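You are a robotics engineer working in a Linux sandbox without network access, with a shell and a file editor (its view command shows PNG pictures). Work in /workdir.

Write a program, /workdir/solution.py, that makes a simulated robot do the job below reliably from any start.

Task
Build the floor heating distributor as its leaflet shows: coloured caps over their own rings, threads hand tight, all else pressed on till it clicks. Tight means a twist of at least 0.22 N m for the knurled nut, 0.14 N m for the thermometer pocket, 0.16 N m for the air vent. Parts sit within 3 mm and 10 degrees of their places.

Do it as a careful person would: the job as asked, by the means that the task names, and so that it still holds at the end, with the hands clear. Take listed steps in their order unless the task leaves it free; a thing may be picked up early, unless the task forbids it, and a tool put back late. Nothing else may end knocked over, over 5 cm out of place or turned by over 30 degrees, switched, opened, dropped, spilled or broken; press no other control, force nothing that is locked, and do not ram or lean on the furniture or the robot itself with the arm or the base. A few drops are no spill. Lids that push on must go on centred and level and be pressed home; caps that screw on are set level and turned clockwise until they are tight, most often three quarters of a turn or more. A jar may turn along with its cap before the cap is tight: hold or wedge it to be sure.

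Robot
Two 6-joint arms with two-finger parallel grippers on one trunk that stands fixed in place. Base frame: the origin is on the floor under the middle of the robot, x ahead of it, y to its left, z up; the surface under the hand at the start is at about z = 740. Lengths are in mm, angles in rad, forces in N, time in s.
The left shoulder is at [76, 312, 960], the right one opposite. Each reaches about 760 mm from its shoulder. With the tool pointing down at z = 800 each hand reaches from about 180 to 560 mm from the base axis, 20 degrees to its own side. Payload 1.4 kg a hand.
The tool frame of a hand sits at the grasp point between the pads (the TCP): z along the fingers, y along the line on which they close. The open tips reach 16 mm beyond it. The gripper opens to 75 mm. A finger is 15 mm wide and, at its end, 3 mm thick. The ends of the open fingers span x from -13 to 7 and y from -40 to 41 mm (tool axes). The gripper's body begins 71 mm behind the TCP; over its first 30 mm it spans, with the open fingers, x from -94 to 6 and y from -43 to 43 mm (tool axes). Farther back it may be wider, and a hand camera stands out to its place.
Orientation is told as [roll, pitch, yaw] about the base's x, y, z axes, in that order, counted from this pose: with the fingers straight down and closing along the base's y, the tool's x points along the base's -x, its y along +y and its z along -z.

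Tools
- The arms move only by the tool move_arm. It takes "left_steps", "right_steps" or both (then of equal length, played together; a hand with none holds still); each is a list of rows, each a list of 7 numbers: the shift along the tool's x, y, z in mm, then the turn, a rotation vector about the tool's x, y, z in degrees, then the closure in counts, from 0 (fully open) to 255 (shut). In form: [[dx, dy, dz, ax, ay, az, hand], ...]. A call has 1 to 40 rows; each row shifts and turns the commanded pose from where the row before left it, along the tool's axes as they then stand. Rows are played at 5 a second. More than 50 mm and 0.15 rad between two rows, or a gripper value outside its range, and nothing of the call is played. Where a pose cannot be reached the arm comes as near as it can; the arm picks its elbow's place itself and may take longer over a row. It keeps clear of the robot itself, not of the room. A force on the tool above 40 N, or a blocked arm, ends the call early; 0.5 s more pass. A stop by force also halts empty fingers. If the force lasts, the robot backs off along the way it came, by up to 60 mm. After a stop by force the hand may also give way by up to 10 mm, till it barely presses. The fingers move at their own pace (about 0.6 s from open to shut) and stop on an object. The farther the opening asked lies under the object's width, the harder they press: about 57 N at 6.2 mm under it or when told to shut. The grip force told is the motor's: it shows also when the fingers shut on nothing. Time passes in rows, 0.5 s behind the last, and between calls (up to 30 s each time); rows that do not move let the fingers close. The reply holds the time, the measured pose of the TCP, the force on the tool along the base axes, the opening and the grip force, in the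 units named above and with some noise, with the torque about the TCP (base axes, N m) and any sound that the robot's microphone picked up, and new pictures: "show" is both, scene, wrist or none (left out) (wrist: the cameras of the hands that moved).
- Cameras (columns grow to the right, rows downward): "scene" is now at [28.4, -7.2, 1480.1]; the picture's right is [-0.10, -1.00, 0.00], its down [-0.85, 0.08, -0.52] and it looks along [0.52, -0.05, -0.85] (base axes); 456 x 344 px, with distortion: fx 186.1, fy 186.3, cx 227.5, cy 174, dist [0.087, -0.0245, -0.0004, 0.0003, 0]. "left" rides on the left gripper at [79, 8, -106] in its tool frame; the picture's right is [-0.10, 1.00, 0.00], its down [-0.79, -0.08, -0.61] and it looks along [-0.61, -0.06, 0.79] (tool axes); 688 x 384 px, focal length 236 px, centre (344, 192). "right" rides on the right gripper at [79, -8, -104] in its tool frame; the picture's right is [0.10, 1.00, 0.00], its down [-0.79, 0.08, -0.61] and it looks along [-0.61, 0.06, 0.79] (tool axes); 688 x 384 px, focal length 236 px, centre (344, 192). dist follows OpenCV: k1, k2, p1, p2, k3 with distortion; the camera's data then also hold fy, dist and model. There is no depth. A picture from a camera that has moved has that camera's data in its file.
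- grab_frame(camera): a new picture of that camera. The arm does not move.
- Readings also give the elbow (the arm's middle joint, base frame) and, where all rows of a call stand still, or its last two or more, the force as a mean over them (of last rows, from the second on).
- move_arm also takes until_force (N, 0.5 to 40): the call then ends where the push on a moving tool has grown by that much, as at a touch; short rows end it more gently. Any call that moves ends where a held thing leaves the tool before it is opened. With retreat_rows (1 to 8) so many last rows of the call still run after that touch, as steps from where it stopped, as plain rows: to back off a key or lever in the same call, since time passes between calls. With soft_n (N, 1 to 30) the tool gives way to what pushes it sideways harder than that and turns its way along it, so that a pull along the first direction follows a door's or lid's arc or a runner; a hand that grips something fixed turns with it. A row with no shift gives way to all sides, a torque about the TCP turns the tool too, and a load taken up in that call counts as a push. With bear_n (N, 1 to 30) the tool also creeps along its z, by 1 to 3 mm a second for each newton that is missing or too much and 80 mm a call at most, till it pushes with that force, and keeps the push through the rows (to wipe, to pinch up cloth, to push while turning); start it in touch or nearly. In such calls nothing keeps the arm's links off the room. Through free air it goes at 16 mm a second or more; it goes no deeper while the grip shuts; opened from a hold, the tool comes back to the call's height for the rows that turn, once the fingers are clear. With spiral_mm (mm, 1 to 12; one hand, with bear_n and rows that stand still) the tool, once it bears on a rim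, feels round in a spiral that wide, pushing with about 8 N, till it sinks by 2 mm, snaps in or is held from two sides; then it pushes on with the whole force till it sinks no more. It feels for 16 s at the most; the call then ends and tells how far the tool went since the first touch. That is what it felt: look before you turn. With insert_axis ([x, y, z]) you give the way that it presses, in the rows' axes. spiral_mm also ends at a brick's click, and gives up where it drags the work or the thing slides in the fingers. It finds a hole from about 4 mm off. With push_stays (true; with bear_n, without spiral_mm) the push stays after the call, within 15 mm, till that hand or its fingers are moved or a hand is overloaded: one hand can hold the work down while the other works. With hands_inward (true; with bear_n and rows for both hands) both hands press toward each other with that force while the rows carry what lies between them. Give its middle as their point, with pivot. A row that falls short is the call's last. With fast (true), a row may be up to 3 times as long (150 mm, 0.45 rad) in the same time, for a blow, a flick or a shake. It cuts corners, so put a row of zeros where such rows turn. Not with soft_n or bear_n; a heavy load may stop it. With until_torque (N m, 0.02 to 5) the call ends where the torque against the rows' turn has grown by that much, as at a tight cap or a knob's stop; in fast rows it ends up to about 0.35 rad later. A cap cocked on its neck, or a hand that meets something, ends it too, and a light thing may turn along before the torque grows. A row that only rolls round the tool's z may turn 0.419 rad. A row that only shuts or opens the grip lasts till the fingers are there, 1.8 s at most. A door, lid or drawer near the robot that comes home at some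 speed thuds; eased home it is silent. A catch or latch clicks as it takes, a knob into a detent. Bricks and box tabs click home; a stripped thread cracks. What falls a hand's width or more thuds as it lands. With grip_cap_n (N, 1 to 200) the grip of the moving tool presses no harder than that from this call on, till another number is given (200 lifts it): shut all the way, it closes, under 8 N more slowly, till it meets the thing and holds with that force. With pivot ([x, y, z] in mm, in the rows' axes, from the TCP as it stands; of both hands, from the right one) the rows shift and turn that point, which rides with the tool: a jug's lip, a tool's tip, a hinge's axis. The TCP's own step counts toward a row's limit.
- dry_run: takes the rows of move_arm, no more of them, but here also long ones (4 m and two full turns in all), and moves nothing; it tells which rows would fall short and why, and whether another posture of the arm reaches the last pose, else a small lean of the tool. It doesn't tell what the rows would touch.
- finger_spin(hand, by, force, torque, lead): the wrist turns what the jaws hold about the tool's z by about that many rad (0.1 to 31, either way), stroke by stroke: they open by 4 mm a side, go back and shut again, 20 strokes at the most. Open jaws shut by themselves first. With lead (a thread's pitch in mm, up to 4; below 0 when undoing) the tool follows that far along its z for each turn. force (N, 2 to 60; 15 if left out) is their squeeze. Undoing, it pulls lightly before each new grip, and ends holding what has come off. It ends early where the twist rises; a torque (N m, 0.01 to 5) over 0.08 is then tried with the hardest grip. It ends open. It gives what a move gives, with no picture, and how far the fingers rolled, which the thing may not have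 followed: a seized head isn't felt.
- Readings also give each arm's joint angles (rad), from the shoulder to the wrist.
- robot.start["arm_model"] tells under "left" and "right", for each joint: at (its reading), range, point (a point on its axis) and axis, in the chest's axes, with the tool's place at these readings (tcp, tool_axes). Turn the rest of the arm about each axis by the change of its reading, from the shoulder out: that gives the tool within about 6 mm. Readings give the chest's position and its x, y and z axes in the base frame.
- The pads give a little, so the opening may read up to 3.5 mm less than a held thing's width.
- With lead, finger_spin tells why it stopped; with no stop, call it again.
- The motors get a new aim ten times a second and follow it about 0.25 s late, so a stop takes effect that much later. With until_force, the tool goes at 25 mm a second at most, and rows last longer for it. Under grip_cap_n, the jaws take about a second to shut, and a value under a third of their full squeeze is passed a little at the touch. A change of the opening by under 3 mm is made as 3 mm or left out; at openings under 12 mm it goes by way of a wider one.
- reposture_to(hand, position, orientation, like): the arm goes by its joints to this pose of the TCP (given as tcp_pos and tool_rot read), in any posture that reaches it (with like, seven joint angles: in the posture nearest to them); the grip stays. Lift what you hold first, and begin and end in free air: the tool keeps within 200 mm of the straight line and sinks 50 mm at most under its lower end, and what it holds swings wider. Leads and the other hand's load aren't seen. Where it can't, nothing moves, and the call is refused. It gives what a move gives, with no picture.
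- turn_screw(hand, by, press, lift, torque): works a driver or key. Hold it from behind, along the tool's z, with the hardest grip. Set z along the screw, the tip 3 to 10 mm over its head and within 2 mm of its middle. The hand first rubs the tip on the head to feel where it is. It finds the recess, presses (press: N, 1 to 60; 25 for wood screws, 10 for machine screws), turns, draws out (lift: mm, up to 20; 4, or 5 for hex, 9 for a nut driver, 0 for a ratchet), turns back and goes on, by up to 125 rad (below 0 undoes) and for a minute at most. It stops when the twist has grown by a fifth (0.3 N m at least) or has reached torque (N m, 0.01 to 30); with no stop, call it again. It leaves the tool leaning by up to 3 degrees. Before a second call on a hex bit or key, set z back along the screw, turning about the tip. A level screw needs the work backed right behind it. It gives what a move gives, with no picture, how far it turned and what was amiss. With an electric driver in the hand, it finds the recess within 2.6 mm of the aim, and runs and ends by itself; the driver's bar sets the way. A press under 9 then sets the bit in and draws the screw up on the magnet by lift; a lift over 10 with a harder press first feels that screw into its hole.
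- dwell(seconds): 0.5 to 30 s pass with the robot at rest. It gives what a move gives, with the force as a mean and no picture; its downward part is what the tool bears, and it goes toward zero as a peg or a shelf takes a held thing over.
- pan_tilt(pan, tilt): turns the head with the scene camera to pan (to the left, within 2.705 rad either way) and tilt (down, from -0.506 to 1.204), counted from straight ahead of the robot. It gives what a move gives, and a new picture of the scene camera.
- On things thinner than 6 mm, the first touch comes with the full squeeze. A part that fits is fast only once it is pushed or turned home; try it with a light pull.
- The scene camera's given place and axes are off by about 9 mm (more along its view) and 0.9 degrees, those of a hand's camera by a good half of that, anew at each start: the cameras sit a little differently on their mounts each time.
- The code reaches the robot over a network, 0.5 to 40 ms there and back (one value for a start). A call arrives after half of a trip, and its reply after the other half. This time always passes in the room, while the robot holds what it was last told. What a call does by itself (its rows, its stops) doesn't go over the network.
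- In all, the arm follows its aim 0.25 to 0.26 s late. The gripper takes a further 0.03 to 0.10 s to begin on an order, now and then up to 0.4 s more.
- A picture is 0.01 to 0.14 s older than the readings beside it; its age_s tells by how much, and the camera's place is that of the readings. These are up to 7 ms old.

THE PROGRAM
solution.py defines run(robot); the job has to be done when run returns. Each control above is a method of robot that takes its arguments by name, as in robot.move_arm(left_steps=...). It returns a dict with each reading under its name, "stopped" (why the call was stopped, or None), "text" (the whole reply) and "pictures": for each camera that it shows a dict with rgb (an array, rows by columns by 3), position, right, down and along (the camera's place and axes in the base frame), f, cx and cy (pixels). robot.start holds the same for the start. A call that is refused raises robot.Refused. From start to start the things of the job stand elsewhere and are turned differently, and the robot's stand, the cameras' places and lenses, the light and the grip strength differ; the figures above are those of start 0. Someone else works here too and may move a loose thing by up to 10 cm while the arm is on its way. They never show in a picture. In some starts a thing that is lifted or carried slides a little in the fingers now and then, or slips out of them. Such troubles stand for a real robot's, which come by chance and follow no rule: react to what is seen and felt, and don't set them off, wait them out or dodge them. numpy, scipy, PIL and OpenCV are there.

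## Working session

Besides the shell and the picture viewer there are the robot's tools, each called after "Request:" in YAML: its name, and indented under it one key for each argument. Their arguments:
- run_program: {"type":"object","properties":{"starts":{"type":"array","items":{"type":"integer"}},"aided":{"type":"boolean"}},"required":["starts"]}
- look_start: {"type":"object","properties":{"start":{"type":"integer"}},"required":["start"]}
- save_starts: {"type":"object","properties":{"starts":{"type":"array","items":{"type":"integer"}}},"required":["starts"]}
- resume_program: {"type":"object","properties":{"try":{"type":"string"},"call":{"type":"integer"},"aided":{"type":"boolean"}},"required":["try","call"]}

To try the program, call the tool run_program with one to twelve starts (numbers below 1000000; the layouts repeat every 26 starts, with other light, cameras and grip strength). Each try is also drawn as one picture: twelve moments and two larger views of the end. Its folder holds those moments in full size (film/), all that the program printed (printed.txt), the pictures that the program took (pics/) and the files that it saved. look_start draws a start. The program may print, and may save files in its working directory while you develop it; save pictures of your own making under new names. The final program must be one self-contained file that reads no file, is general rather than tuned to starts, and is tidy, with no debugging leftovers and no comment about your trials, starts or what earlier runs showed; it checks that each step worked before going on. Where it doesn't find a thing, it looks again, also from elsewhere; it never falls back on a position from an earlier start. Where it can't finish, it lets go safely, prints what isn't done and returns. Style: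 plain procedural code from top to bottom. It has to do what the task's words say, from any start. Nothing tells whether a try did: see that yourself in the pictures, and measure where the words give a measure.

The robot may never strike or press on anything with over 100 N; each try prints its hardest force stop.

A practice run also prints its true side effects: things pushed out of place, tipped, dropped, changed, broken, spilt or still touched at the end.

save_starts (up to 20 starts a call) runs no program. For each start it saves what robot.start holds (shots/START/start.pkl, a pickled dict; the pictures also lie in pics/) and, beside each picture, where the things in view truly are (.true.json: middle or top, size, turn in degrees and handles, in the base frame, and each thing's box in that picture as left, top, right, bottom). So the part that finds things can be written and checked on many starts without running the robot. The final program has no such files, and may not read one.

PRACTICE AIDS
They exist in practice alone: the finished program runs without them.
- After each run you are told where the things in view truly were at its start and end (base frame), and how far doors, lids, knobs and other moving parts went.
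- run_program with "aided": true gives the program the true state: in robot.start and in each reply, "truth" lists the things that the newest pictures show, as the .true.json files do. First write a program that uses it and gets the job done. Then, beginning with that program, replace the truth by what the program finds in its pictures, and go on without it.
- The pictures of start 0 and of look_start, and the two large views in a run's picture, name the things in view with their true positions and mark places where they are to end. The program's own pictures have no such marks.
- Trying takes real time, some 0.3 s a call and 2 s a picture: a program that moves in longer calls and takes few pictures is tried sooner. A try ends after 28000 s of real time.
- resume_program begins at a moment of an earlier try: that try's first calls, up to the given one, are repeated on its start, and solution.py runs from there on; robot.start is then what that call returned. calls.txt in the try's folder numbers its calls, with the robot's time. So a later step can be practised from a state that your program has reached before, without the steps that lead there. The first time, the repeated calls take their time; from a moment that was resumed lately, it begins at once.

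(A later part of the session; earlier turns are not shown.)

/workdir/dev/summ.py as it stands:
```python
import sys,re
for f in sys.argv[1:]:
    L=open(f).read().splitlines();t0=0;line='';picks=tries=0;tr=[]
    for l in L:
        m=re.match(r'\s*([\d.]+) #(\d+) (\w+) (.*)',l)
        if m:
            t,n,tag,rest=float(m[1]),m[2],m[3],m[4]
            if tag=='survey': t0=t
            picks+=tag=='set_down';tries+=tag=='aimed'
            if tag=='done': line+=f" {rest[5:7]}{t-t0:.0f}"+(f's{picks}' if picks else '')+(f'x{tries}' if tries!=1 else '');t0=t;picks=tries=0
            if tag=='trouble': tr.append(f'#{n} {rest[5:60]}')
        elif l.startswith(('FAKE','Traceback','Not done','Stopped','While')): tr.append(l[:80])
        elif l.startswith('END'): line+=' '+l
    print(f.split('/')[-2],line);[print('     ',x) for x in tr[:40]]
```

Request:
run_program:
  starts: [12,13,21,24,0,18,3,11,1,19,7,14]
  aided: true

```text
start 12: the program ran to its end; ended at 436 s after 207 calls; force stops 0; side effects: none; picture: runs/019_start12/film.png
truly, at the start (base frame, mm): valve insert middle [449.0, 340.0, 770.0], turned -38.0 degrees; valve insert middle [527.0, 215.0, 779.0], turned -165.0 degrees; valve insert middle [561.0, 556.0, 770.0], turned -41.0 degrees; valve insert middle [655.0, 449.0, 779.0], turned -15.0 degrees; knurled nut middle [549.0, -345.0, 758.0], turned 171.0 degrees; knurled nut middle [473.0, -387.0, 754.0], turned 138.0 degrees; knurled nut middle [581.0, -266.0, 758.0], turned -180.0 degrees; knurled nut middle [443.0, -292.0, 749.0], turned 34.0 degrees; red valve cap middle [413.0, -7.0, 751.0], turned 49.0 degrees; yellow valve cap middle [625.0, 334.0, 760.0], turned 161.0 degrees; green valve cap middle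 [421.0, -81.0, 751.0], turned -86.0 degrees; blue valve cap middle [495.0, 120.0, 760.0], turned -40.0 degrees; thermometer pocket middle [420.0, 277.0, 753.0], turned 139.0 degrees; dial thermometer middle [511.0, 317.0, 771.0], turned 53.0 degrees; air vent middle [518.0, -272.0, 765.0], turned 74.0 degrees; vent cap middle [449.0, -154.0, 748.0], turned 30.0 degrees
truly, at the end (base frame, mm): valve insert middle [449.0, 340.0, 770.0], turned -38.0 degrees; valve insert middle [527.0, 215.0, 779.0], turned -165.0 degrees; valve insert middle [561.0, 556.0, 770.0], turned -41.0 degrees; valve insert middle [655.0, 449.0, 779.0], turned -15.0 degrees; knurled nut middle [549.0, -345.0, 758.0], turned 171.0 degrees; knurled nut middle [472.0, -387.0, 754.0], turned 138.0 degrees; knurled nut middle [581.0, -266.0, 758.0], turned -180.0 degrees; knurled nut middle [443.0, -292.0, 749.0], turned 34.0 degrees; red valve cap middle [413.0, -7.0, 751.0], turned 49.0 degrees; yellow valve cap middle [625.0, 334.0, 760.0], turned 161.0 degrees; green valve cap middle [421.0, -81.0, 751.0], turned -86.0 degrees; blue valve cap middle [495.0, 120.0, 760.0], turned -40.0 degrees; thermometer pocket middle [420.0, 277.0, 753.0], turned 139.0 degrees; dial thermometer middle [511.0, 317.0, 771.0], turned 53.0 degrees; air vent middle [639.0, -120.0, 827.0], turned -172.0 degrees; vent cap middle [639.0, -120.0, 858.0], turned 3.0 degrees

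start 13: the program ran to its end; ended at 461 s after 231 calls; force stops 0; side effects: none; picture: runs/019_start13/film.png
truly, at the start (base frame, mm): valve insert middle [431.0, 321.0, 770.0], turned 4.0 degrees; valve insert middle [509.0, 82.0, 779.0], turned 60.0 degrees; valve insert middle [446.0, 384.0, 770.0], turned -15.0 degrees; valve insert middle [457.0, 68.0, 770.0], turned -69.0 degrees; knurled nut middle [411.0, -438.0, 749.0], turned -124.0 degrees; knurled nut middle [490.0, -391.0, 758.0], turned -26.0 degrees; knurled nut middle [574.0, -385.0, 758.0], turned -90.0 degrees; knurled nut middle [488.0, -497.0, 755.0], turned -164.0 degrees; red valve cap middle [536.0, 14.0, 760.0], turned 179.0 degrees; yellow valve cap middle [650.0, 305.0, 760.0], turned -157.0 degrees; green valve cap middle [505.0, -185.0, 760.0], turned -163.0 degrees; blue valve cap middle [468.0, -19.0, 757.0], turned 56.0 degrees; thermometer pocket middle [526.0, 230.0, 762.0], turned 139.0 degrees; dial thermometer middle [461.0, 241.0, 762.0], turned 44.0 degrees; air vent middle [590.0, -443.0, 765.0], turned 166.0 degrees; vent cap middle [443.0, -328.0, 748.0], turned 122.0 degrees
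truly, at the end (base frame, mm): valve insert middle [431.0, 321.0, 770.0], turned 4.0 degrees; valve insert middle [509.0, 82.0, 779.0], turned 60.0 degrees; valve insert middle [446.0, 384.0, 770.0], turned -15.0 degrees; valve insert middle [457.0, 68.0, 770.0], turned -69.0 degrees; knurled nut middle [411.0, -438.0, 749.0], turned -124.0 degrees; knurled nut middle [490.0, -391.0, 758.0], turned -26.0 degrees; knurled nut middle [574.0, -385.0, 758.0], turned -90.0 degrees; knurled nut middle [487.0, -497.0, 754.0], turned -163.0 degrees; red valve cap middle [536.0, 14.0, 760.0], turned 178.0 degrees; yellow valve cap middle [650.0, 305.0, 760.0], turned -157.0 degrees; green valve cap middle [505.0, -185.0, 760.0], turned -163.0 degrees; blue valve cap middle [467.0, -19.0, 757.0], turned 56.0 degrees; thermometer pocket middle [526.0, 230.0, 762.0], turned 139.0 degrees; dial thermometer middle [461.0, 241.0, 762.0], turned 44.0 degrees; air vent middle [639.0, -221.0, 827.0], turned 100.0 degrees; butterfly handle middle [639.0, 152.0, 821.0], turned -90.0 degrees

start 21: the program ran to its end; ended at 403 s after 203 calls; force stops 0; side effects: none; picture: runs/019_start21/film.png
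truly, at the start (base frame, mm): valve insert middle [478.0, 521.0, 770.0], turned 58.0 degrees; valve insert middle [604.0, 541.0, 770.0], turned 31.0 degrees; valve insert middle [459.0, 419.0, 770.0], turned -14.0 degrees; valve insert middle [412.0, 273.0, 770.0], turned -62.0 degrees; knurled nut middle [342.0, -344.0, 749.0], turned 48.0 degrees; knurled nut middle [597.0, -400.0, 755.0], turned 96.0 degrees; knurled nut middle [365.0, -271.0, 749.0], turned -21.0 degrees; knurled nut middle [562.0, -285.0, 758.0], turned 123.0 degrees; red valve cap middle [400.0, 108.0, 751.0], turned -113.0 degrees; yellow valve cap middle [466.0, 334.0, 756.0], turned 166.0 degrees; green valve cap middle [532.0, -122.0, 760.0], turned -164.0 degrees; blue valve cap middle [420.0, 3.0, 751.0], turned -29.0 degrees; thermometer pocket middle [524.0, 555.0, 753.0], turned 131.0 degrees; dial thermometer middle [456.0, 159.0, 762.0], turned -44.0 degrees; air vent middle [575.0, -210.0, 785.0], turned -90.0 degrees; vent cap middle [453.0, -231.0, 748.0], turned -169.0 degrees
truly, at the end (base frame, mm): valve insert middle [478.0, 521.0, 770.0], turned 58.0 degrees; valve insert middle [604.0, 541.0, 770.0], turned 31.0 degrees; valve insert middle [459.0, 419.0, 770.0], turned -14.0 degrees; valve insert middle [412.0, 273.0, 770.0], turned -62.0 degrees; knurled nut middle [342.0, -344.0, 749.0], turned 48.0 degrees; knurled nut middle [597.0, -400.0, 755.0], turned 97.0 degrees; knurled nut middle [365.0, -271.0, 749.0], turned -21.0 degrees; knurled nut middle [562.0, -285.0, 758.0], turned 123.0 degrees; red valve cap middle [400.0, 108.0, 751.0], turned -113.0 degrees; yellow valve cap middle [466.0, 334.0, 756.0], turned 166.0 degrees; green valve cap middle [532.0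, -122.0, 760.0], turned -164.0 degrees; blue valve cap middle [420.0, 3.0, 751.0], turned -29.0 degrees; thermometer pocket middle [524.0, 555.0, 753.0], turned 131.0 degrees; dial thermometer middle [456.0, 159.0, 762.0], turned -44.0 degrees; air vent middle [639.0, -120.0, 827.0], turned -82.0 degrees; vent cap middle [639.0, -120.0, 858.0], turned -112.0 degrees

start 24: the program ran to its end; ended at 438 s after 205 calls; force stops 0; side effects: none; picture: runs/019_start24/film.png
truly, at the start (base frame, mm): valve insert middle [424.0, 230.0, 770.0], turned 101.0 degrees; valve insert middle [594.0, 388.0, 781.0], turned -59.0 degrees; valve insert middle [504.0, 353.0, 779.0], turned 159.0 degrees; knurled nut middle [540.0, -278.0, 758.0], turned 94.0 degrees; knurled nut middle [594.0, -302.0, 758.0], turned -21.0 degrees; knurled nut middle [399.0, -386.0, 749.0], turned -151.0 degrees; knurled nut middle [602.0, -362.0, 758.0], turned 21.0 degrees; red valve cap middle [418.0, 53.0, 751.0], turned 140.0 degrees; yellow valve cap middle [532.0, 225.0, 760.0], turned 34.0 degrees; green valve cap middle [409.0, -77.0, 751.0], turned -109.0 degrees; blue valve cap middle [470.0, -24.0, 757.0], turned 115.0 degrees; thermometer pocket middle [655.0, 326.0, 762.0], turned -7.0 degrees; dial thermometer middle [450.0, 379.0, 762.0], turned -15.0 degrees; air vent middle [575.0, -210.0, 785.0], turned -90.0 degrees; vent cap middle [452.0, -193.0, 748.0], turned -132.0 degrees; butterfly handle middle [440.0, -254.0, 749.0], turned -130.0 degrees
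truly, at the end (base frame, mm): valve insert middle [598.0, 451.0, 780.0], turned 35.0 degrees; valve insert middle [424.0, 230.0, 770.0], turned 101.0 degrees; valve insert middle [596.0, 386.0, 780.0], turned -60.0 degrees; valve insert middle [504.0, 353.0, 779.0], turned 159.0 degrees; knurled nut middle [539.0, -278.0, 758.0], turned 94.0 degrees; knurled nut middle [593.0, -302.0, 758.0], turned -21.0 degrees; knurled nut middle [399.0, -386.0, 749.0], turned -151.0 degrees; knurled nut middle [601.0, -362.0, 758.0], turned 21.0 degrees; red valve cap middle [418.0, 53.0, 751.0], turned 140.0 degrees; yellow valve cap middle [532.0, 225.0, 760.0], turned 34.0 degrees; green valve cap middle [409.0, -77.0, 751.0], turned -109.0 degrees; blue valve cap middle [469.0, -24.0, 757.0], turned 115.0 degrees; thermometer pocket middle [654.0, 325.0, 762.0], turned -7.0 degrees; dial thermometer middle [450.0, 379.0, 762.0], turned -15.0 degrees; air vent middle [639.0, -120.0, 827.0], turned -77.0 degrees; vent cap middle [639.0, -120.0, 858.0], turned 145.0 degrees

start 0: the program ran to its end; ended at 409 s after 216 calls; force stops 0; side effects: none; picture: runs/019_start0/film.png
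truly, at the start (base frame, mm): valve insert middle [700.0, 298.0, 779.0], turned 93.0 degrees; valve insert middle [658.0, 429.0, 770.0], turned -64.0 degrees; valve insert middle [697.0, 381.0, 779.0], turned 141.0 degrees; valve insert middle [566.0, 247.0, 779.0], turned -163.0 degrees; knurled nut middle [484.0, -433.0, 749.0], turned -64.0 degrees; knurled nut middle [563.0, -426.0, 758.0], turned -11.0 degrees; knurled nut middle [658.0, -380.0, 758.0], turned 101.0 degrees; knurled nut middle [652.0, -468.0, 758.0], turned -50.0 degrees; red valve cap middle [556.0, 4.0, 760.0], turned 162.0 degrees; yellow valve cap middle [382.0, 248.0, 751.0], turned -124.0 degrees; green valve cap middle [473.0, -140.0, 751.0], turned 67.0 degrees; blue valve cap middle [475.0, 6.0, 751.0], turned 18.0 degrees; thermometer pocket middle [485.0, 190.0, 753.0], turned -51.0 degrees; dial thermometer middle [469.0, 75.0, 762.0], turned -163.0 degrees; air vent middle [557.0, -371.0, 765.0], turned 41.0 degrees; vent cap middle [532.0, -142.0, 757.0], turned 174.0 degrees
truly, at the end (base frame, mm): valve insert middle [700.0, 298.0, 779.0], turned 92.0 degrees; valve insert middle [658.0, 429.0, 770.0], turned -64.0 degrees; valve insert middle [697.0, 381.0, 779.0], turned 141.0 degrees; valve insert middle [566.0, 247.0, 779.0], turned -163.0 degrees; knurled nut middle [484.0, -433.0, 749.0], turned -64.0 degrees; knurled nut middle [562.0, -426.0, 758.0], turned -11.0 degrees; knurled nut middle [657.0, -380.0, 758.0], turned 101.0 degrees; knurled nut middle [651.0, -468.0, 758.0], turned -50.0 degrees; red valve cap middle [556.0, 4.0, 760.0], turned 162.0 degrees; yellow valve cap middle [382.0, 248.0, 751.0], turned -124.0 degrees; green valve cap middle [473.0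, -140.0, 751.0], turned 67.0 degrees; blue valve cap middle [475.0, 6.0, 751.0], turned 18.0 degrees; thermometer pocket middle [485.0, 190.0, 753.0], turned -51.0 degrees; dial thermometer middle [469.0, 75.0, 762.0], turned -163.0 degrees; air vent middle [689.0, -220.0, 827.0], turned 170.0 degrees; butterfly handle middle [689.0, 153.0, 821.0], turned 91.0 degrees

start 18: the program ran to its end; ended at 354 s after 186 calls; force stops 0; side effects: none; picture: runs/019_start18/film.png
truly, at the start (base frame, mm): valve insert middle [580.0, 380.0, 779.0], turned 19.0 degrees; valve insert middle [409.0, 475.0, 770.0], turned 179.0 degrees; valve insert middle [591.0, 553.0, 779.0], turned 147.0 degrees; valve insert middle [451.0, 398.0, 779.0], turned -134.0 degrees; knurled nut middle [457.0, -235.0, 758.0], turned -90.0 degrees; knurled nut middle [340.0, -282.0, 749.0], turned -59.0 degrees; knurled nut middle [504.0, -293.0, 758.0], turned -148.0 degrees; knurled nut middle [558.0, -303.0, 758.0], turned -92.0 degrees; red valve cap middle [393.0, 32.0, 751.0], turned -108.0 degrees; yellow valve cap middle [384.0, 275.0, 751.0], turned 56.0 degrees; green valve cap middle [309.0, 0.0, 751.0], turned -102.0 degrees; blue valve cap middle [424.0, 122.0, 759.0], turned -48.0 degrees; thermometer pocket middle [443.0, 581.0, 753.0], turned 118.0 degrees; dial thermometer middle [622.0, 436.0, 771.0], turned 155.0 degrees; air vent middle [407.0, -252.0, 756.0], turned -97.0 degrees; vent cap middle [498.0, -137.0, 757.0], turned 59.0 degrees
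truly, at the end (base frame, mm): valve insert middle [579.0, 380.0, 779.0], turned 19.0 degrees; valve insert middle [409.0, 475.0, 770.0], turned 179.0 degrees; valve insert middle [591.0, 553.0, 779.0], turned 147.0 degrees; valve insert middle [450.0, 398.0, 779.0], turned -134.0 degrees; knurled nut middle [456.0, -235.0, 758.0], turned -90.0 degrees; knurled nut middle [340.0, -282.0, 749.0], turned -59.0 degrees; knurled nut middle [503.0, -293.0, 758.0], turned -148.0 degrees; knurled nut middle [557.0, -303.0, 758.0], turned -92.0 degrees; red valve cap middle [393.0, 32.0, 751.0], turned -108.0 degrees; yellow valve cap middle [384.0, 275.0, 751.0], turned 56.0 degrees; green valve cap middle [309.0, 0.0, 751.0], turned -102.0 degrees; blue valve cap middle [423.0, 122.0, 759.0], turned -48.0 degrees; thermometer pocket middle [443.0, 581.0, 753.0], turned 118.0 degrees; dial thermometer middle [621.0, 436.0, 771.0], turned 155.0 degrees; air vent middle [588.0, -71.0, 827.0], turned -145.0 degrees; vent cap middle [588.0, -71.0, 858.0], turned 91.0 degrees

start 3: the program ran to its end; ended at 508 s after 292 calls; force stops 0; side effects: none; picture: runs/019_start3/film.png
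truly, at the start (base frame, mm): valve insert middle [508.0, 295.0, 770.0], turned -137.0 degrees; valve insert middle [689.0, 177.0, 779.0], turned 109.0 degrees; valve insert middle [496.0, 348.0, 770.0], turned 65.0 degrees; valve insert middle [624.0, 408.0, 770.0], turned 73.0 degrees; knurled nut middle [646.0, -479.0, 758.0], turned -33.0 degrees; knurled nut middle [433.0, -499.0, 749.0], turned -49.0 degrees; knurled nut middle [516.0, -536.0, 754.0], turned 167.0 degrees; knurled nut middle [580.0, -525.0, 758.0], turned -161.0 degrees; red valve cap middle [435.0, -12.0, 751.0], turned 40.0 degrees; yellow valve cap middle [567.0, 221.0, 760.0], turned 132.0 degrees; green valve cap middle [520.0, -391.0, 757.0], turned -123.0 degrees; blue valve cap middle [482.0, -163.0, 751.0], turned 28.0 degrees; thermometer pocket middle [503.0, 202.0, 751.0], turned 100.0 degrees; dial thermometer middle [547.0, 14.0, 771.0], turned -102.0 degrees; air vent middle [663.0, -366.0, 765.0], turned 4.0 degrees; vent cap middle [447.0, -238.0, 748.0], turned 128.0 degrees
truly, at the end (base frame, mm): valve insert middle [508.0, 295.0, 770.0], turned -137.0 degrees; valve insert middle [689.0, 177.0, 779.0], turned 109.0 degrees; valve insert middle [496.0, 348.0, 770.0], turned 65.0 degrees; valve insert middle [624.0, 408.0, 770.0], turned 73.0 degrees; knurled nut middle [646.0, -479.0, 758.0], turned -33.0 degrees; knurled nut middle [433.0, -499.0, 749.0], turned -49.0 degrees; knurled nut middle [516.0, -536.0, 754.0], turned 167.0 degrees; knurled nut middle [580.0, -525.0, 758.0], turned -161.0 degrees; red valve cap middle [435.0, -12.0, 751.0], turned 40.0 degrees; yellow valve cap middle [567.0, 221.0, 760.0], turned 132.0 degrees; green valve cap middle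 [519.0, -391.0, 757.0], turned -124.0 degrees; blue valve cap middle [482.0, -163.0, 751.0], turned 28.0 degrees; thermometer pocket middle [689.0, 40.0, 798.0], turned 39.0 degrees; dial thermometer middle [689.0, 40.0, 811.0], turned 55.0 degrees; air vent middle [663.0, -366.0, 765.0], turned 4.0 degrees; vent cap middle [447.0, -238.0, 748.0], turned 128.0 degrees

start 11: the program ran to its end; ended at 491 s after 274 calls; force stops 0; side effects: none; picture: runs/019_start11/film.png
truly, at the start (base frame, mm): valve insert middle [487.0, 532.0, 770.0], turned 169.0 degrees; valve insert middle [491.0, 368.0, 779.0], turned 20.0 degrees; valve insert middle [365.0, 239.0, 770.0], turned 111.0 degrees; valve insert middle [371.0, 351.0, 770.0], turned -178.0 degrees; knurled nut middle [483.0, -366.0, 758.0], turned 91.0 degrees; knurled nut middle [371.0, -398.0, 749.0], turned -86.0 degrees; knurled nut middle [508.0, -272.0, 758.0], turned 106.0 degrees; knurled nut middle [554.0, -382.0, 758.0], turned -56.0 degrees; red valve cap middle [385.0, 129.0, 751.0], turned 135.0 degrees; yellow valve cap middle [564.0, 379.0, 760.0], turned 55.0 degrees; green valve cap middle [374.0, -83.0, 751.0], turned 152.0 degrees; blue valve cap middle [347.0, 49.0, 751.0], turned -104.0 degrees; thermometer pocket middle [401.0, 330.0, 751.0], turned 40.0 degrees; dial thermometer middle [441.0, 165.0, 771.0], turned -172.0 degrees; air vent middle [392.0, -349.0, 756.0], turned 70.0 degrees; vent cap middle [442.0, -147.0, 757.0], turned -171.0 degrees
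truly, at the end (base frame, mm): valve insert middle [487.0, 532.0, 770.0], turned 169.0 degrees; valve insert middle [491.0, 368.0, 779.0], turned 20.0 degrees; valve insert middle [365.0, 239.0, 770.0], turned 111.0 degrees; valve insert middle [371.0, 351.0, 770.0], turned -178.0 degrees; knurled nut middle [483.0, -366.0, 758.0], turned 91.0 degrees; knurled nut middle [371.0, -398.0, 749.0], turned -86.0 degrees; knurled nut middle [508.0, -272.0, 758.0], turned 106.0 degrees; knurled nut middle [554.0, -382.0, 758.0], turned -56.0 degrees; red valve cap middle [385.0, 129.0, 751.0], turned 135.0 degrees; yellow valve cap middle [564.0, 379.0, 760.0], turned 55.0 degrees; green valve cap middle [374.0, -83.0, 751.0], turned 152.0 degrees; blue valve cap middle [347.0, 49.0, 751.0], turned -104.0 degrees; thermometer pocket middle [590.0, 190.0, 798.0], turned 149.0 degrees; dial thermometer middle [590.0, 190.0, 811.0], turned 91.0 degrees; air vent middle [392.0, -349.0, 756.0], turned 70.0 degrees; vent cap middle [442.0, -147.0, 757.0], turned -171.0 degrees

start 1: the program ran to its end; ended at 449 s after 239 calls; force stops 0; side effects: none; picture: runs/019_start1/film.png
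truly, at the start (base frame, mm): valve insert middle [455.0, 412.0, 770.0], turned 47.0 degrees; valve insert middle [446.0, 189.0, 770.0], turned 15.0 degrees; valve insert middle [516.0, 296.0, 779.0], turned 49.0 degrees; valve insert middle [510.0, 246.0, 779.0], turned 179.0 degrees; knurled nut middle [577.0, -318.0, 758.0], turned -162.0 degrees; knurled nut middle [518.0, -328.0, 758.0], turned -119.0 degrees; knurled nut middle [306.0, -339.0, 749.0], turned -37.0 degrees; knurled nut middle [486.0, -436.0, 756.0], turned -71.0 degrees; red valve cap middle [426.0, 89.0, 751.0], turned -86.0 degrees; yellow valve cap middle [673.0, 369.0, 760.0], turned 77.0 degrees; green valve cap middle [390.0, -102.0, 751.0], turned 126.0 degrees; blue valve cap middle [450.0, -21.0, 751.0], turned -154.0 degrees; thermometer pocket middle [606.0, 370.0, 762.0], turned -173.0 degrees; dial thermometer middle [416.0, 316.0, 762.0], turned -180.0 degrees; air vent middle [575.0, -260.0, 785.0], turned -90.0 degrees; vent cap middle [542.0, -160.0, 757.0], turned 85.0 degrees
truly, at the end (base frame, mm): valve insert middle [455.0, 412.0, 770.0], turned 47.0 degrees; valve insert middle [446.0, 189.0, 770.0], turned 15.0 degrees; valve insert middle [516.0, 296.0, 779.0], turned 49.0 degrees; valve insert middle [510.0, 246.0, 779.0], turned 179.0 degrees; knurled nut middle [577.0, -318.0, 758.0], turned -162.0 degrees; knurled nut middle [518.0, -328.0, 758.0], turned -119.0 degrees; knurled nut middle [306.0, -339.0, 749.0], turned -37.0 degrees; knurled nut middle [486.0, -437.0, 756.0], turned -71.0 degrees; red valve cap middle [426.0, 89.0, 751.0], turned -86.0 degrees; yellow valve cap middle [673.0, 369.0, 760.0], turned 77.0 degrees; green valve cap middle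 [390.0, -102.0, 751.0], turned 126.0 degrees; blue valve cap middle [450.0, -21.0, 751.0], turned -154.0 degrees; thermometer pocket middle [639.0, 140.0, 798.0], turned 118.0 degrees; dial thermometer middle [639.0, 140.0, 811.0], turned 162.0 degrees; air vent middle [575.0, -260.0, 785.0], turned -90.0 degrees; vent cap middle [542.0, -160.0, 757.0], turned 85.0 degrees

start 19: the program ran to its end; ended at 437 s after 223 calls; force stops 1, the hardest at 42 N; side effects: none; picture: runs/019_start19/film.png
truly, at the start (base frame, mm): valve insert middle [571.0, 395.0, 770.0], turned 42.0 degrees; valve insert middle [484.0, 291.0, 780.0], turned -87.0 degrees; valve insert middle [652.0, 351.0, 779.0], turned -135.0 degrees; valve insert middle [464.0, 36.0, 770.0], turned 64.0 degrees; knurled nut middle [401.0, -477.0, 749.0], turned -152.0 degrees; knurled nut middle [491.0, -550.0, 754.0], turned 0.0 degrees; knurled nut middle [574.0, -435.0, 758.0], turned -90.0 degrees; knurled nut middle [574.0, -502.0, 758.0], turned -90.0 degrees; red valve cap middle [435.0, -133.0, 751.0], turned -116.0 degrees; yellow valve cap middle [407.0, 28.0, 751.0], turned -18.0 degrees; green valve cap middle [467.0, -228.0, 757.0], turned 33.0 degrees; blue valve cap middle [528.0, -67.0, 760.0], turned -143.0 degrees; thermometer pocket middle [605.0, 245.0, 762.0], turned 123.0 degrees; dial thermometer middle [511.0, 214.0, 771.0], turned 133.0 degrees; air vent middle [613.0, -361.0, 765.0], turned -148.0 degrees; vent cap middle [506.0, -343.0, 757.0], turned 54.0 degrees
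truly, at the end (base frame, mm): valve insert middle [571.0, 395.0, 770.0], turned 42.0 degrees; valve insert middle [481.0, 291.0, 779.0], turned -86.0 degrees; valve insert middle [652.0, 351.0, 779.0], turned -135.0 degrees; valve insert middle [640.0, -22.0, 825.0], turned 47.0 degrees; knurled nut middle [401.0, -477.0, 749.0], turned -152.0 degrees; knurled nut middle [491.0, -550.0, 754.0], turned -1.0 degrees; knurled nut middle [574.0, -435.0, 758.0], turned -90.0 degrees; knurled nut middle [574.0, -502.0, 758.0], turned -90.0 degrees; red valve cap middle [435.0, -133.0, 751.0], turned -116.0 degrees; yellow valve cap middle [407.0, 28.0, 751.0], turned -18.0 degrees; green valve cap middle [467.0, -228.0, 757.0], turned 33.0 degrees; blue valve cap middle [528.0, -67.0, 760.0], turned -143.0 degrees; thermometer pocket middle [640.0, 40.0, 798.0], turned 130.0 degrees; dial thermometer middle [511.0, 214.0, 771.0], turned 133.0 degrees; air vent middle [611.0, -361.0, 765.0], turned -176.0 degrees; vent cap middle [506.0, -343.0, 757.0], turned 54.0 degrees

start 7: the program ran to its end; ended at 418 s after 221 calls; force stops 1, the hardest at 41 N; side effects: none; picture: runs/019_start7/film.png
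truly, at the start (base frame, mm): valve insert middle [504.0, 419.0, 770.0], turned -114.0 degrees; valve insert middle [526.0, 274.0, 779.0], turned -157.0 degrees; valve insert middle [656.0, 323.0, 779.0], turned 146.0 degrees; valve insert middle [525.0, 119.0, 779.0], turned -28.0 degrees; knurled nut middle [598.0, -488.0, 758.0], turned 0.0 degrees; knurled nut middle [523.0, -379.0, 758.0], turned 65.0 degrees; knurled nut middle [588.0, -426.0, 758.0], turned -134.0 degrees; knurled nut middle [372.0, -382.0, 749.0], turned 157.0 degrees; red valve cap middle [384.0, -103.0, 751.0], turned 111.0 degrees; yellow valve cap middle [470.0, 269.0, 757.0], turned -178.0 degrees; green valve cap middle [391.0, -169.0, 751.0], turned -6.0 degrees; blue valve cap middle [510.0, -103.0, 760.0], turned -5.0 degrees; thermometer pocket middle [432.0, 406.0, 753.0], turned 162.0 degrees; dial thermometer middle [410.0, 334.0, 762.0], turned 142.0 degrees; air vent middle [575.0, -310.0, 785.0], turned -90.0 degrees; vent cap middle [509.0, -210.0, 757.0], turned -125.0 degrees
truly, at the end (base frame, mm): valve insert middle [504.0, 419.0, 770.0], turned -114.0 degrees; valve insert middle [526.0, 274.0, 779.0], turned -157.0 degrees; valve insert middle [656.0, 323.0, 779.0], turned 146.0 degrees; valve insert middle [640.0, -159.0, 825.0], turned -49.0 degrees; knurled nut middle [598.0, -488.0, 758.0], turned 0.0 degrees; knurled nut middle [523.0, -379.0, 758.0], turned 66.0 degrees; knurled nut middle [588.0, -426.0, 758.0], turned -134.0 degrees; knurled nut middle [372.0, -382.0, 749.0], turned 157.0 degrees; red valve cap middle [384.0, -103.0, 751.0], turned 111.0 degrees; yellow valve cap middle [470.0, 269.0, 757.0], turned -178.0 degrees; green valve cap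 middle [391.0, -169.0, 751.0], turned -6.0 degrees; blue valve cap middle [510.0, -103.0, 760.0], turned -5.0 degrees; thermometer pocket middle [432.0, 406.0, 753.0], turned 162.0 degrees; dial thermometer middle [410.0, 334.0, 762.0], turned 142.0 degrees; air vent middle [640.0, -220.0, 827.0], turned -76.0 degrees; vent cap middle [640.0, -220.0, 858.0], turned -125.0 degrees

start 14: the program ran to its end; ended at 473 s after 273 calls; force stops 0; side effects: none; picture: runs/019_start14/film.png
truly, at the start (base frame, mm): valve insert middle [616.0, 469.0, 770.0], turned 23.0 degrees; valve insert middle [639.0, 276.0, 779.0], turned -106.0 degrees; valve insert middle [427.0, 319.0, 770.0], turned 176.0 degrees; valve insert middle [589.0, 516.0, 770.0], turned -85.0 degrees; knurled nut middle [421.0, -351.0, 749.0], turned -1.0 degrees; knurled nut middle [541.0, -424.0, 758.0], turned -121.0 degrees; knurled nut middle [574.0, -335.0, 758.0], turned -90.0 degrees; knurled nut middle [607.0, -434.0, 758.0], turned 37.0 degrees; red valve cap middle [363.0, -16.0, 751.0], turned -157.0 degrees; yellow valve cap middle [368.0, 173.0, 751.0], turned -131.0 degrees; green valve cap middle [433.0, -130.0, 751.0], turned 161.0 degrees; blue valve cap middle [481.0, 55.0, 760.0], turned 152.0 degrees; thermometer pocket middle [624.0, 328.0, 762.0], turned 124.0 degrees; dial thermometer middle [446.0, 427.0, 762.0], turned -75.0 degrees; air vent middle [506.0, -351.0, 765.0], turned 155.0 degrees; vent cap middle [504.0, -175.0, 757.0], turned 126.0 degrees
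truly, at the end (base frame, mm): valve insert middle [616.0, 469.0, 770.0], turned 23.0 degrees; valve insert middle [639.0, 276.0, 779.0], turned -106.0 degrees; valve insert middle [427.0, 319.0, 770.0], turned 176.0 degrees; valve insert middle [589.0, 516.0, 770.0], turned -85.0 degrees; knurled nut middle [421.0, -351.0, 749.0], turned -1.0 degrees; knurled nut middle [541.0, -424.0, 758.0], turned -121.0 degrees; knurled nut middle [574.0, -335.0, 758.0], turned -90.0 degrees; knurled nut middle [607.0, -434.0, 758.0], turned 37.0 degrees; red valve cap middle [363.0, -16.0, 751.0], turned -157.0 degrees; yellow valve cap middle [368.0, 173.0, 751.0], turned -131.0 degrees; green valve cap middle [433.0, -130.0, 751.0], turned 161.0 degrees; blue valve cap middle [481.0, 55.0, 760.0], turned 152.0 degrees; thermometer pocket middle [639.0, 140.0, 798.0], turned 59.0 degrees; dial thermometer middle [639.0, 140.0, 811.0], turned -97.0 degrees; air vent middle [509.0, -345.0, 765.0], turned 67.0 degrees; vent cap middle [504.0, -175.0, 757.0], turned 127.0 degrees
```

```bash
cd /workdir; python3 dev/summ.py runs/019_*/out.txt | head -150
```

```text
019_start0  ve210s1 ti49 ha81s1x2 END 409.4 real 1535 cpu 35
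019_start1  po231s1 di48x2 ha100s1 END 448.8 real 1790 cpu 38
      #206 the part is not where it was
019_start11  po221s1 di122s2 ha81s1x2 END 491.4 real 1693 cpu 47
      #50 the part is not where it was
      #64 the fingers are held up
      #186 stopped in row 5 (left hand): the held thing left the t
019_start12  ve199 ti97s1 ha71s1 END 436.1 real 1580 cpu 46
019_start13  ve203s1 ti106s1 ha82s1 END 460.9 real 1672 cpu 43
      #58 stopped in row 28 (right hand): the held thing left the
      #124 the part is not where it was
019_start14  ha122s1 po219s1 di63x4 END 472.8 real 1781 cpu 42
      #136 stopped in row 5 (left hand): the held thing left the t
019_start18  ve157 ti49 ha79s1x2 END 353.9 real 1274 cpu 34
019_start19  in68 ha73s1 po226s1 END 437.4 real 1667 cpu 43
019_start21  ve174 ti87s1 ha73s1 END 403.1 real 1329 cpu 37
019_start24  ve157 ti138s1 ha73s1 END 437.8 real 1442 cpu 36
      #103 the part is not where it was
019_start3  po249s1 di109s1x3 ha81s1x2 END 508.1 real 2033 cpu 40
019_start7  in62 ha72s1 ve166 ti47 END 417.7 real 1509 cpu 35
```

```bash
cd /workdir; wc -l src/*; cat src/a_head* src/b_models* 
```

```text
   145 src/a_head.py
   121 src/b_models.py
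   241 src/c_arm.py
   270 src/d_see.py
   264 src/e_find.py
   259 src/f_plan.py
    92 src/g_move.py
   188 src/h_survey.py
   320 src/i_skills.py
   123 src/j_run.py
  2023 total
"""Builds the floor heating distributor of the leaflet with both arms.

Everything is worked out in the distributor's frame: the origin lies on the board under the middle
of the bar, x points away from the robot, y to its left and z up.  Lengths are in mm, angles in rad.
A pose is a 4 x 4 matrix; a part's own z runs from its lower end to its upper end.
"""
from functools import partial
from itertools import product
from types import SimpleNamespace as Record

import cv2
import numpy as np

DEG = np.pi / 180
EX, EY, EZ = np.eye(3)


# ---------------------------------------------------------------------------------------- geometry

def spin(vector):
    return cv2.Rodrigues(np.asarray(vector, float))[0]


def spin_of(R):
    axis = np.array([R[2, 1] - R[1, 2], R[0, 2] - R[2, 0], R[1, 0] - R[0, 1]]) / 2
    sine, cosine = np.linalg.norm(axis), (np.trace(R[:3, :3]) - 1) / 2
    if cosine < -0.99:
        return cv2.Rodrigues(np.ascontiguousarray(R[:3, :3]))[0].ravel()
    return axis * np.arctan2(sine, cosine) / max(sine, 1e-12)


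def frame(place=(0, 0, 0), turn=(0, 0, 0)):
    T = np.eye(4)
    T[:3, :3] = turn if np.ndim(turn) == 2 else spin(turn)
    T[:3, 3] = place
    return T


def inverse(T):
    return frame(-T[:3, :3].T @ T[:3, 3], T[:3, :3].T)


def carry(T, points):
    return np.asarray(points, float) @ T[:3, :3].T + T[:3, 3]


def nudge(x):
    return frame(x[:3], x[3:6])


def change(A, B):
    """The shift and turn from pose A to pose B, in A's axes."""
    D = inverse(A) @ B
    return np.r_[D[:3, 3], spin_of(D)]


def unit(v):
    v = np.asarray(v, float)
    return v / (np.linalg.norm(v, axis=-1, keepdims=True) + 1e-12)


def length(v):
    return np.linalg.norm(v, axis=-1)


def angle(a, b):
    return np.arccos(np.clip(unit(a) @ unit(b), -1, 1))


def shifted(T, by):
    return frame(by) @ T


def turned(T, about, turn):
    return frame(about, turn) @ frame(-np.asarray(about, float)) @ T


def raised(T, by):
    return shifted(T, (0, 0, by))


# ------------------------------------------------------------------- solids made of convex pieces

def lathe(stuff, profile, T=np.eye(4), sides=20):
    """A turned body from its (radius, height) profile; with few sides, a prism over these flats."""
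    a = (np.arange(sides) + 0.5) * 2 * np.pi / sides
    grow = 1.006 if sides > 8 else 1 / np.cos(np.pi / sides)
    rings = [carry(T, np.c_[grow * r * np.cos(a), grow * r * np.sin(a), np.full(sides, h)]) for r, h in profile]
    return [(stuff, rings[k], rings[k + 1]) for k in range(len(rings) - 1) if profile[k + 1][1] > profile[k][1]]


def block(stuff, x0, x1, y0, y1, z0, z1, T=np.eye(4)):
    low, high = (carry(T, [[x0, y0, z], [x1, y0, z], [x1, y1, z], [x0, y1, z]]) for z in (z0, z1))
    return [(stuff, low, high)]


def bore(radius, T):
    """The mouth of a hole that opens along the z of T."""
    return lathe('bore', [(radius, -0.05), (radius, 0.05)], T)


def moved(pieces, T):
    return [(stuff, carry(T, low), carry(T, high)) for stuff, low, high in pieces]


def solid(pieces):
    """Faces, edges and bounding balls of a list of (stuff, lower ring, upper ring)."""
    planes, balls, ends, faces, stuffs = [], [], [], [], []
    for stuff, low, high in pieces:
        n = len(low)
        nxt = np.roll(np.arange(n), -1)
        middle = (low.mean(0) + high.mean(0)) / 2
        normals = unit(np.vstack([np.cross(low[nxt] + high[nxt] - low - high, high + high[nxt] - low - low[nxt])]
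                                 + [np.cross(ring - ring.mean(0), ring[nxt] - ring.mean(0)).sum(0)
                                    for ring in (high, low)]))
        at = np.vstack([low, high[0], low[0]])
        normals *= np.sign(((at - middle) * normals).sum(1))[:, None]
        planes.append(np.c_[normals, (normals * at).sum(1)])
        balls.append([*middle, length(np.vstack([low, high]) - middle).max()])
        side, top, bottom = normals[:n], np.tile(normals[n], (n, 1)), np.tile(normals[n + 1], (n, 1))
        edges = [(high, high[nxt], top, side), (low, low[nxt], bottom, side), (low[nxt], high[nxt], side, side[nxt])]
        for a, b, one, other in edges[:1] if stuff == 'bore' else edges:
            ends.append(np.stack([a, b], 1))
            faces.append(np.stack([one, other], 1))
            stuffs += [stuff] * n
    faces = np.vstack(faces)
    return Record(pieces=pieces, planes=planes, balls=np.array(balls), ends=np.vstack(ends), faces=faces,
                  stuff=np.array(stuffs), sharp=(faces[:, 0] * faces[:, 1]).sum(1) < 0.75)


def hidden(shape, points, eye, slack=0.25):
    """Which of the points the shape hides from the eye."""
    out = np.zeros(len(points), bool)
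    rays, centres = eye - points, shape.balls[:, :3]
    square = (rays * rays).sum(1)[:, None] + 1e-9
    ahead = rays @ centres.T - (rays * points).sum(1)[:, None]
    t = np.clip(ahead / square, 0, 1)
    apart = (points * points).sum(1)[:, None] - 2 * points @ centres.T + (centres * centres).sum(1)
    near = apart - 2 * t * ahead + t * t * square < (shape.balls[:, 3] + 1) ** 2
    for k in np.flatnonzero(near.any(0)):
        i, planes = np.flatnonzero(near[:, k] & ~out), shape.planes[k]
        rate = rays[i] @ planes[:, :3].T + 1e-9
        t = (planes[:, 3] - slack - points[i] @ planes[:, :3].T) / rate
        out[i[np.where(rate < 0, t, 0).max(1) < np.where(rate > 0, t, 1).min(1)]] = True
    return out


# ------------------------------------------------------------------------ the things of this job

TABLE = -9.0
BOARD = (-160.0, 168.0, -424.0, 474.0)
BENCH = (-420.0, 150.0, -595.0, 625.0)  # the free part of the table
BAR_TOP, SEAT_TOP = 55.4, 69.7
COLOURS = ('red', 'yellow', 'green', 'blue')
SEATS = (93.0, 31.0, -31.0, -93.0)
POCKET_Y, VENT_Y, SPINDLE_Y = 155.0, -155.0, 218.0
# The wooden holders: x, y, half width, height, bore radius, offset of the bores.
HOLDERS = {'insert': (-100, 405, 46.8, 26, 8.4, 30), 'pocket': (-70, 300, 18.6, 30, 6.4, 0),
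           'dial': (-130, 230, 15.4, 33, 3.4, 0), 'vent': (-65, -245, 18.5, 13.5, 6.1, 0)}


def distributor():
    pieces = block('steel', -20, 20, -185, 185, 16.2, BAR_TOP)
    for colour, y in zip(COLOURS, SEATS):
        pieces += lathe('brass', [(11.9, BAR_TOP), (11.9, SEAT_TOP)], frame((0, y, 0)))
        pieces += bore(7.3, frame((0, y, SEAT_TOP)))
        outlet = frame((0, y, 31.3), -90 * DEG * EY)
        pieces += lathe('brass', [(8.3, 20), (8.3, 33)], outlet, 6) + lathe(colour, [(9.3, 33), (9.3, 51.3)], outlet)
        pieces += lathe('brass', [(6.1, 51.3), (6.1, 69.8)], outlet)
    pieces += bore(5.9, frame((0, POCKET_Y, BAR_TOP))) + bore(5.9, frame((0, VENT_Y, BAR_TOP)))
    pipe, neck = frame((0, 0, 35.7), -90 * DEG * EX), frame((0, SPINDLE_Y, 0))
    pieces += lathe('brass', [(15.4, 185), (15.4, 241.2)], pipe) + lathe('brass', [(15.1, 241.2), (15.1, 252.7)], pipe, 6)
    return pieces + lathe('brass', [(8.6, 35.7), (8.6, 59.4)], neck) + block('steel', -3.4, 3.4, -3.4, 3.4, 59.4, 69.2, neck)


def holes(name):
    """Where the holder for this kind of part has its bores."""
    x, y, *_, offset = HOLDERS[name]
    return sorted({(x + a * offset, y + b * offset) for a in (1, -1) for b in (1, -1)})


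def board():
    pieces = block('board', *BOARD, TABLE, 0)
    for name, (x, y, half, height, radius, _) in HOLDERS.items():
        pieces += block('wood', x - half, x + half, y - half, y + half, 0, height)
        for hole in holes(name):
            pieces += bore(radius, frame((*hole, height)))
    return pieces


FIXTURE = solid(distributor() + board())

# A finger's sections along the tool's z: z, x of the edge near the camera, x of the far edge, thickness.
FINGER = np.array([[13, 7.0, -6.7, 1.4], [4, 7.0, -15.0, 3.3], [-5, 6.9, -21.5, 4.8], [-18, 8.7, -29.7, 6.1],
                   [-30, 8.4, -37.5, 11.6], [-50, 9.0, -53.0, 19.3]])
OPEN = 75.0


def gripper(width):
    """The gripper's pieces in the tool's axes, at this opening."""
    sections = [(-72, 9, -62, 26), (-56, 9, -57, 24), *FINGER[::-1], (16, 3, -4, 1.2)]
    pieces = block('black', -94, 8, -52, 52, -101, -68)
    for side in (1, -1):
        rings = [np.array([[near, 0, z], [near, thick, z], [far, thick, z], [far, 0, z]]) for z, near, far, thick in sections]
        rings = [(ring + width / 2 * EY) * (1, side, 1) for ring in rings]
        pieces += [('black', low, high) for low, high in zip(rings, rings[1:])]
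    return pieces


def new_kind(name, pieces, rests):
    """rests: the tilts of its axis, in degrees, in which it can lie still."""
    corners = np.vstack([np.vstack(piece[1:]) for piece in pieces])
    return Record(name=name, shape=solid(pieces), stuff=pieces[0][0], corners=corners, height=round(corners[:, 2].max()),
                  reach=length(corners - (0, 0, corners[:, 2].max() / 2)).max(), rests=rests, holds=None)


FLIPPED = frame(turn=np.pi * EX)
KINDS = {kind.name: kind for kind in [
    new_kind('insert', lathe('brass', [(6.6, 0), (7.3, 1.2), (7.3, 24), (11.3, 24), (11.3, 27), (6.6, 27), (6.6, 45.8)])
             + lathe('steel', [(3.8, 45.8), (3.8, 60)]), (0, 81, 103)),
    new_kind('nut', lathe('steel', [(17, 0), (17, 18)]) + bore(7.3, frame((0, 0, 18))) + bore(12.4, FLIPPED), (0, 90, 180)),
    *[new_kind(colour, lathe(colour, [(18, 0), (18, 19.8), (14.6, 23)]) + bore(4.2, FLIPPED), (0, 90, 180)) for colour in COLOURS],
    new_kind('pocket', lathe('brass', [(4.8, 0), (5.6, 1.2), (5.6, 28)]) + lathe('brass', [(11.65, 28), (11.65, 42)], sides=6)
             + bore(3.2, frame((0, 0, 42))), (0, 75, 90, 180)),
    new_kind('dial', lathe('steel', [(2.7, 0), (2.7, 31), (20.7, 31), (20.7, 43.7)]), (0, 60, 90, 180)),
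    new_kind('vent', lathe('brass', [(5.25, 0), (5.25, 9), (7.2, 9), (15.8, 17.7), (15.8, 53.7), (3.65, 53.7), (3.65, 66)]), (0, 90)),
    new_kind('tip', lathe('black', [(8, 0), (8, 13.6), (4.7, 15.3)]) + bore(4, FLIPPED), (0, 90, 180)),
    new_kind('handle', block('orange', -8.8, 8.8, -8.8, 8.8, 0, 15.5) + block('orange', -2.9, 2.9, 9.4, 29.7, 3.8, 24)
             + block('orange', -2.9, 2.9, -29.7, -9.4, 3.8, 24) + lathe('bore', [(4.1, -0.05), (4.1, 0.05)], FLIPPED, 4),
             (0, 90, 123, 180)),
]}


def new_seat(name, y, home, loose, mouth, clear=None, twist=0):
    """Heights of the part's lower end: at home, how much higher it stops unfastened, where it has to find its way in,
    and where it is clear of the seat; twist is what makes its thread tight."""
    return Record(kind=KINDS[name], pose=frame((0, y, home)), loose=loose, mouth=mouth, clear=clear or mouth, twist=twist,
                  clicks=name != 'insert' and not twist, part=None, done=False, fast=False, presses=0, turned=0)


def leaflet():
    """The seats, in the order in which they are filled."""
    return [*[new_seat('insert', y, 45.7, 0, SEAT_TOP) for y in SEATS],
            *[new_seat('nut', y, 60, 4.5, 78.5, 105.7, twist=0.22) for y in SEATS],
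            *[new_seat(colour, y, 92.5, 1, 105.7) for colour, y in zip(COLOURS, SEATS)],
            new_seat('pocket', POCKET_Y, 27.4, 4.5, BAR_TOP, twist=0.14), new_seat('vent', VENT_Y, 45.3, 4.5, BAR_TOP, twist=0.16),
            new_seat('dial', POCKET_Y, 38.4, 1, 69.4), new_seat('tip', VENT_Y, 101, 1, 111.3),
            new_seat('handle', SPINDLE_Y, 59.4, 1, 69.2)]


def ground(points):
    """The height of the board or the table under the points."""
    x, y = points[..., 0], points[..., 1]
    return np.where((x > BOARD[0]) & (x < BOARD[1]) & (y > BOARD[2]) & (y < BOARD[3]), 0.0, TABLE)


def middle(kind, pose):
    return carry(pose, (0, 0, kind.height / 2))


def resting(kind, place, yaw, tilt):
    """The pose of a part that rests with its middle over the place and its top tilted toward the yaw."""
    T = frame((place[0], place[1], 0), spin(yaw * EZ) @ spin(tilt * EY)) @ frame((0, 0, -kind.height / 2))
    corners = carry(T, kind.corners)
    floor = BAR_TOP if abs(place[0]) < 20 and abs(place[1]) < 185 else ground(corners)
    return raised(T, (floor - corners[:, 2]).max())
```

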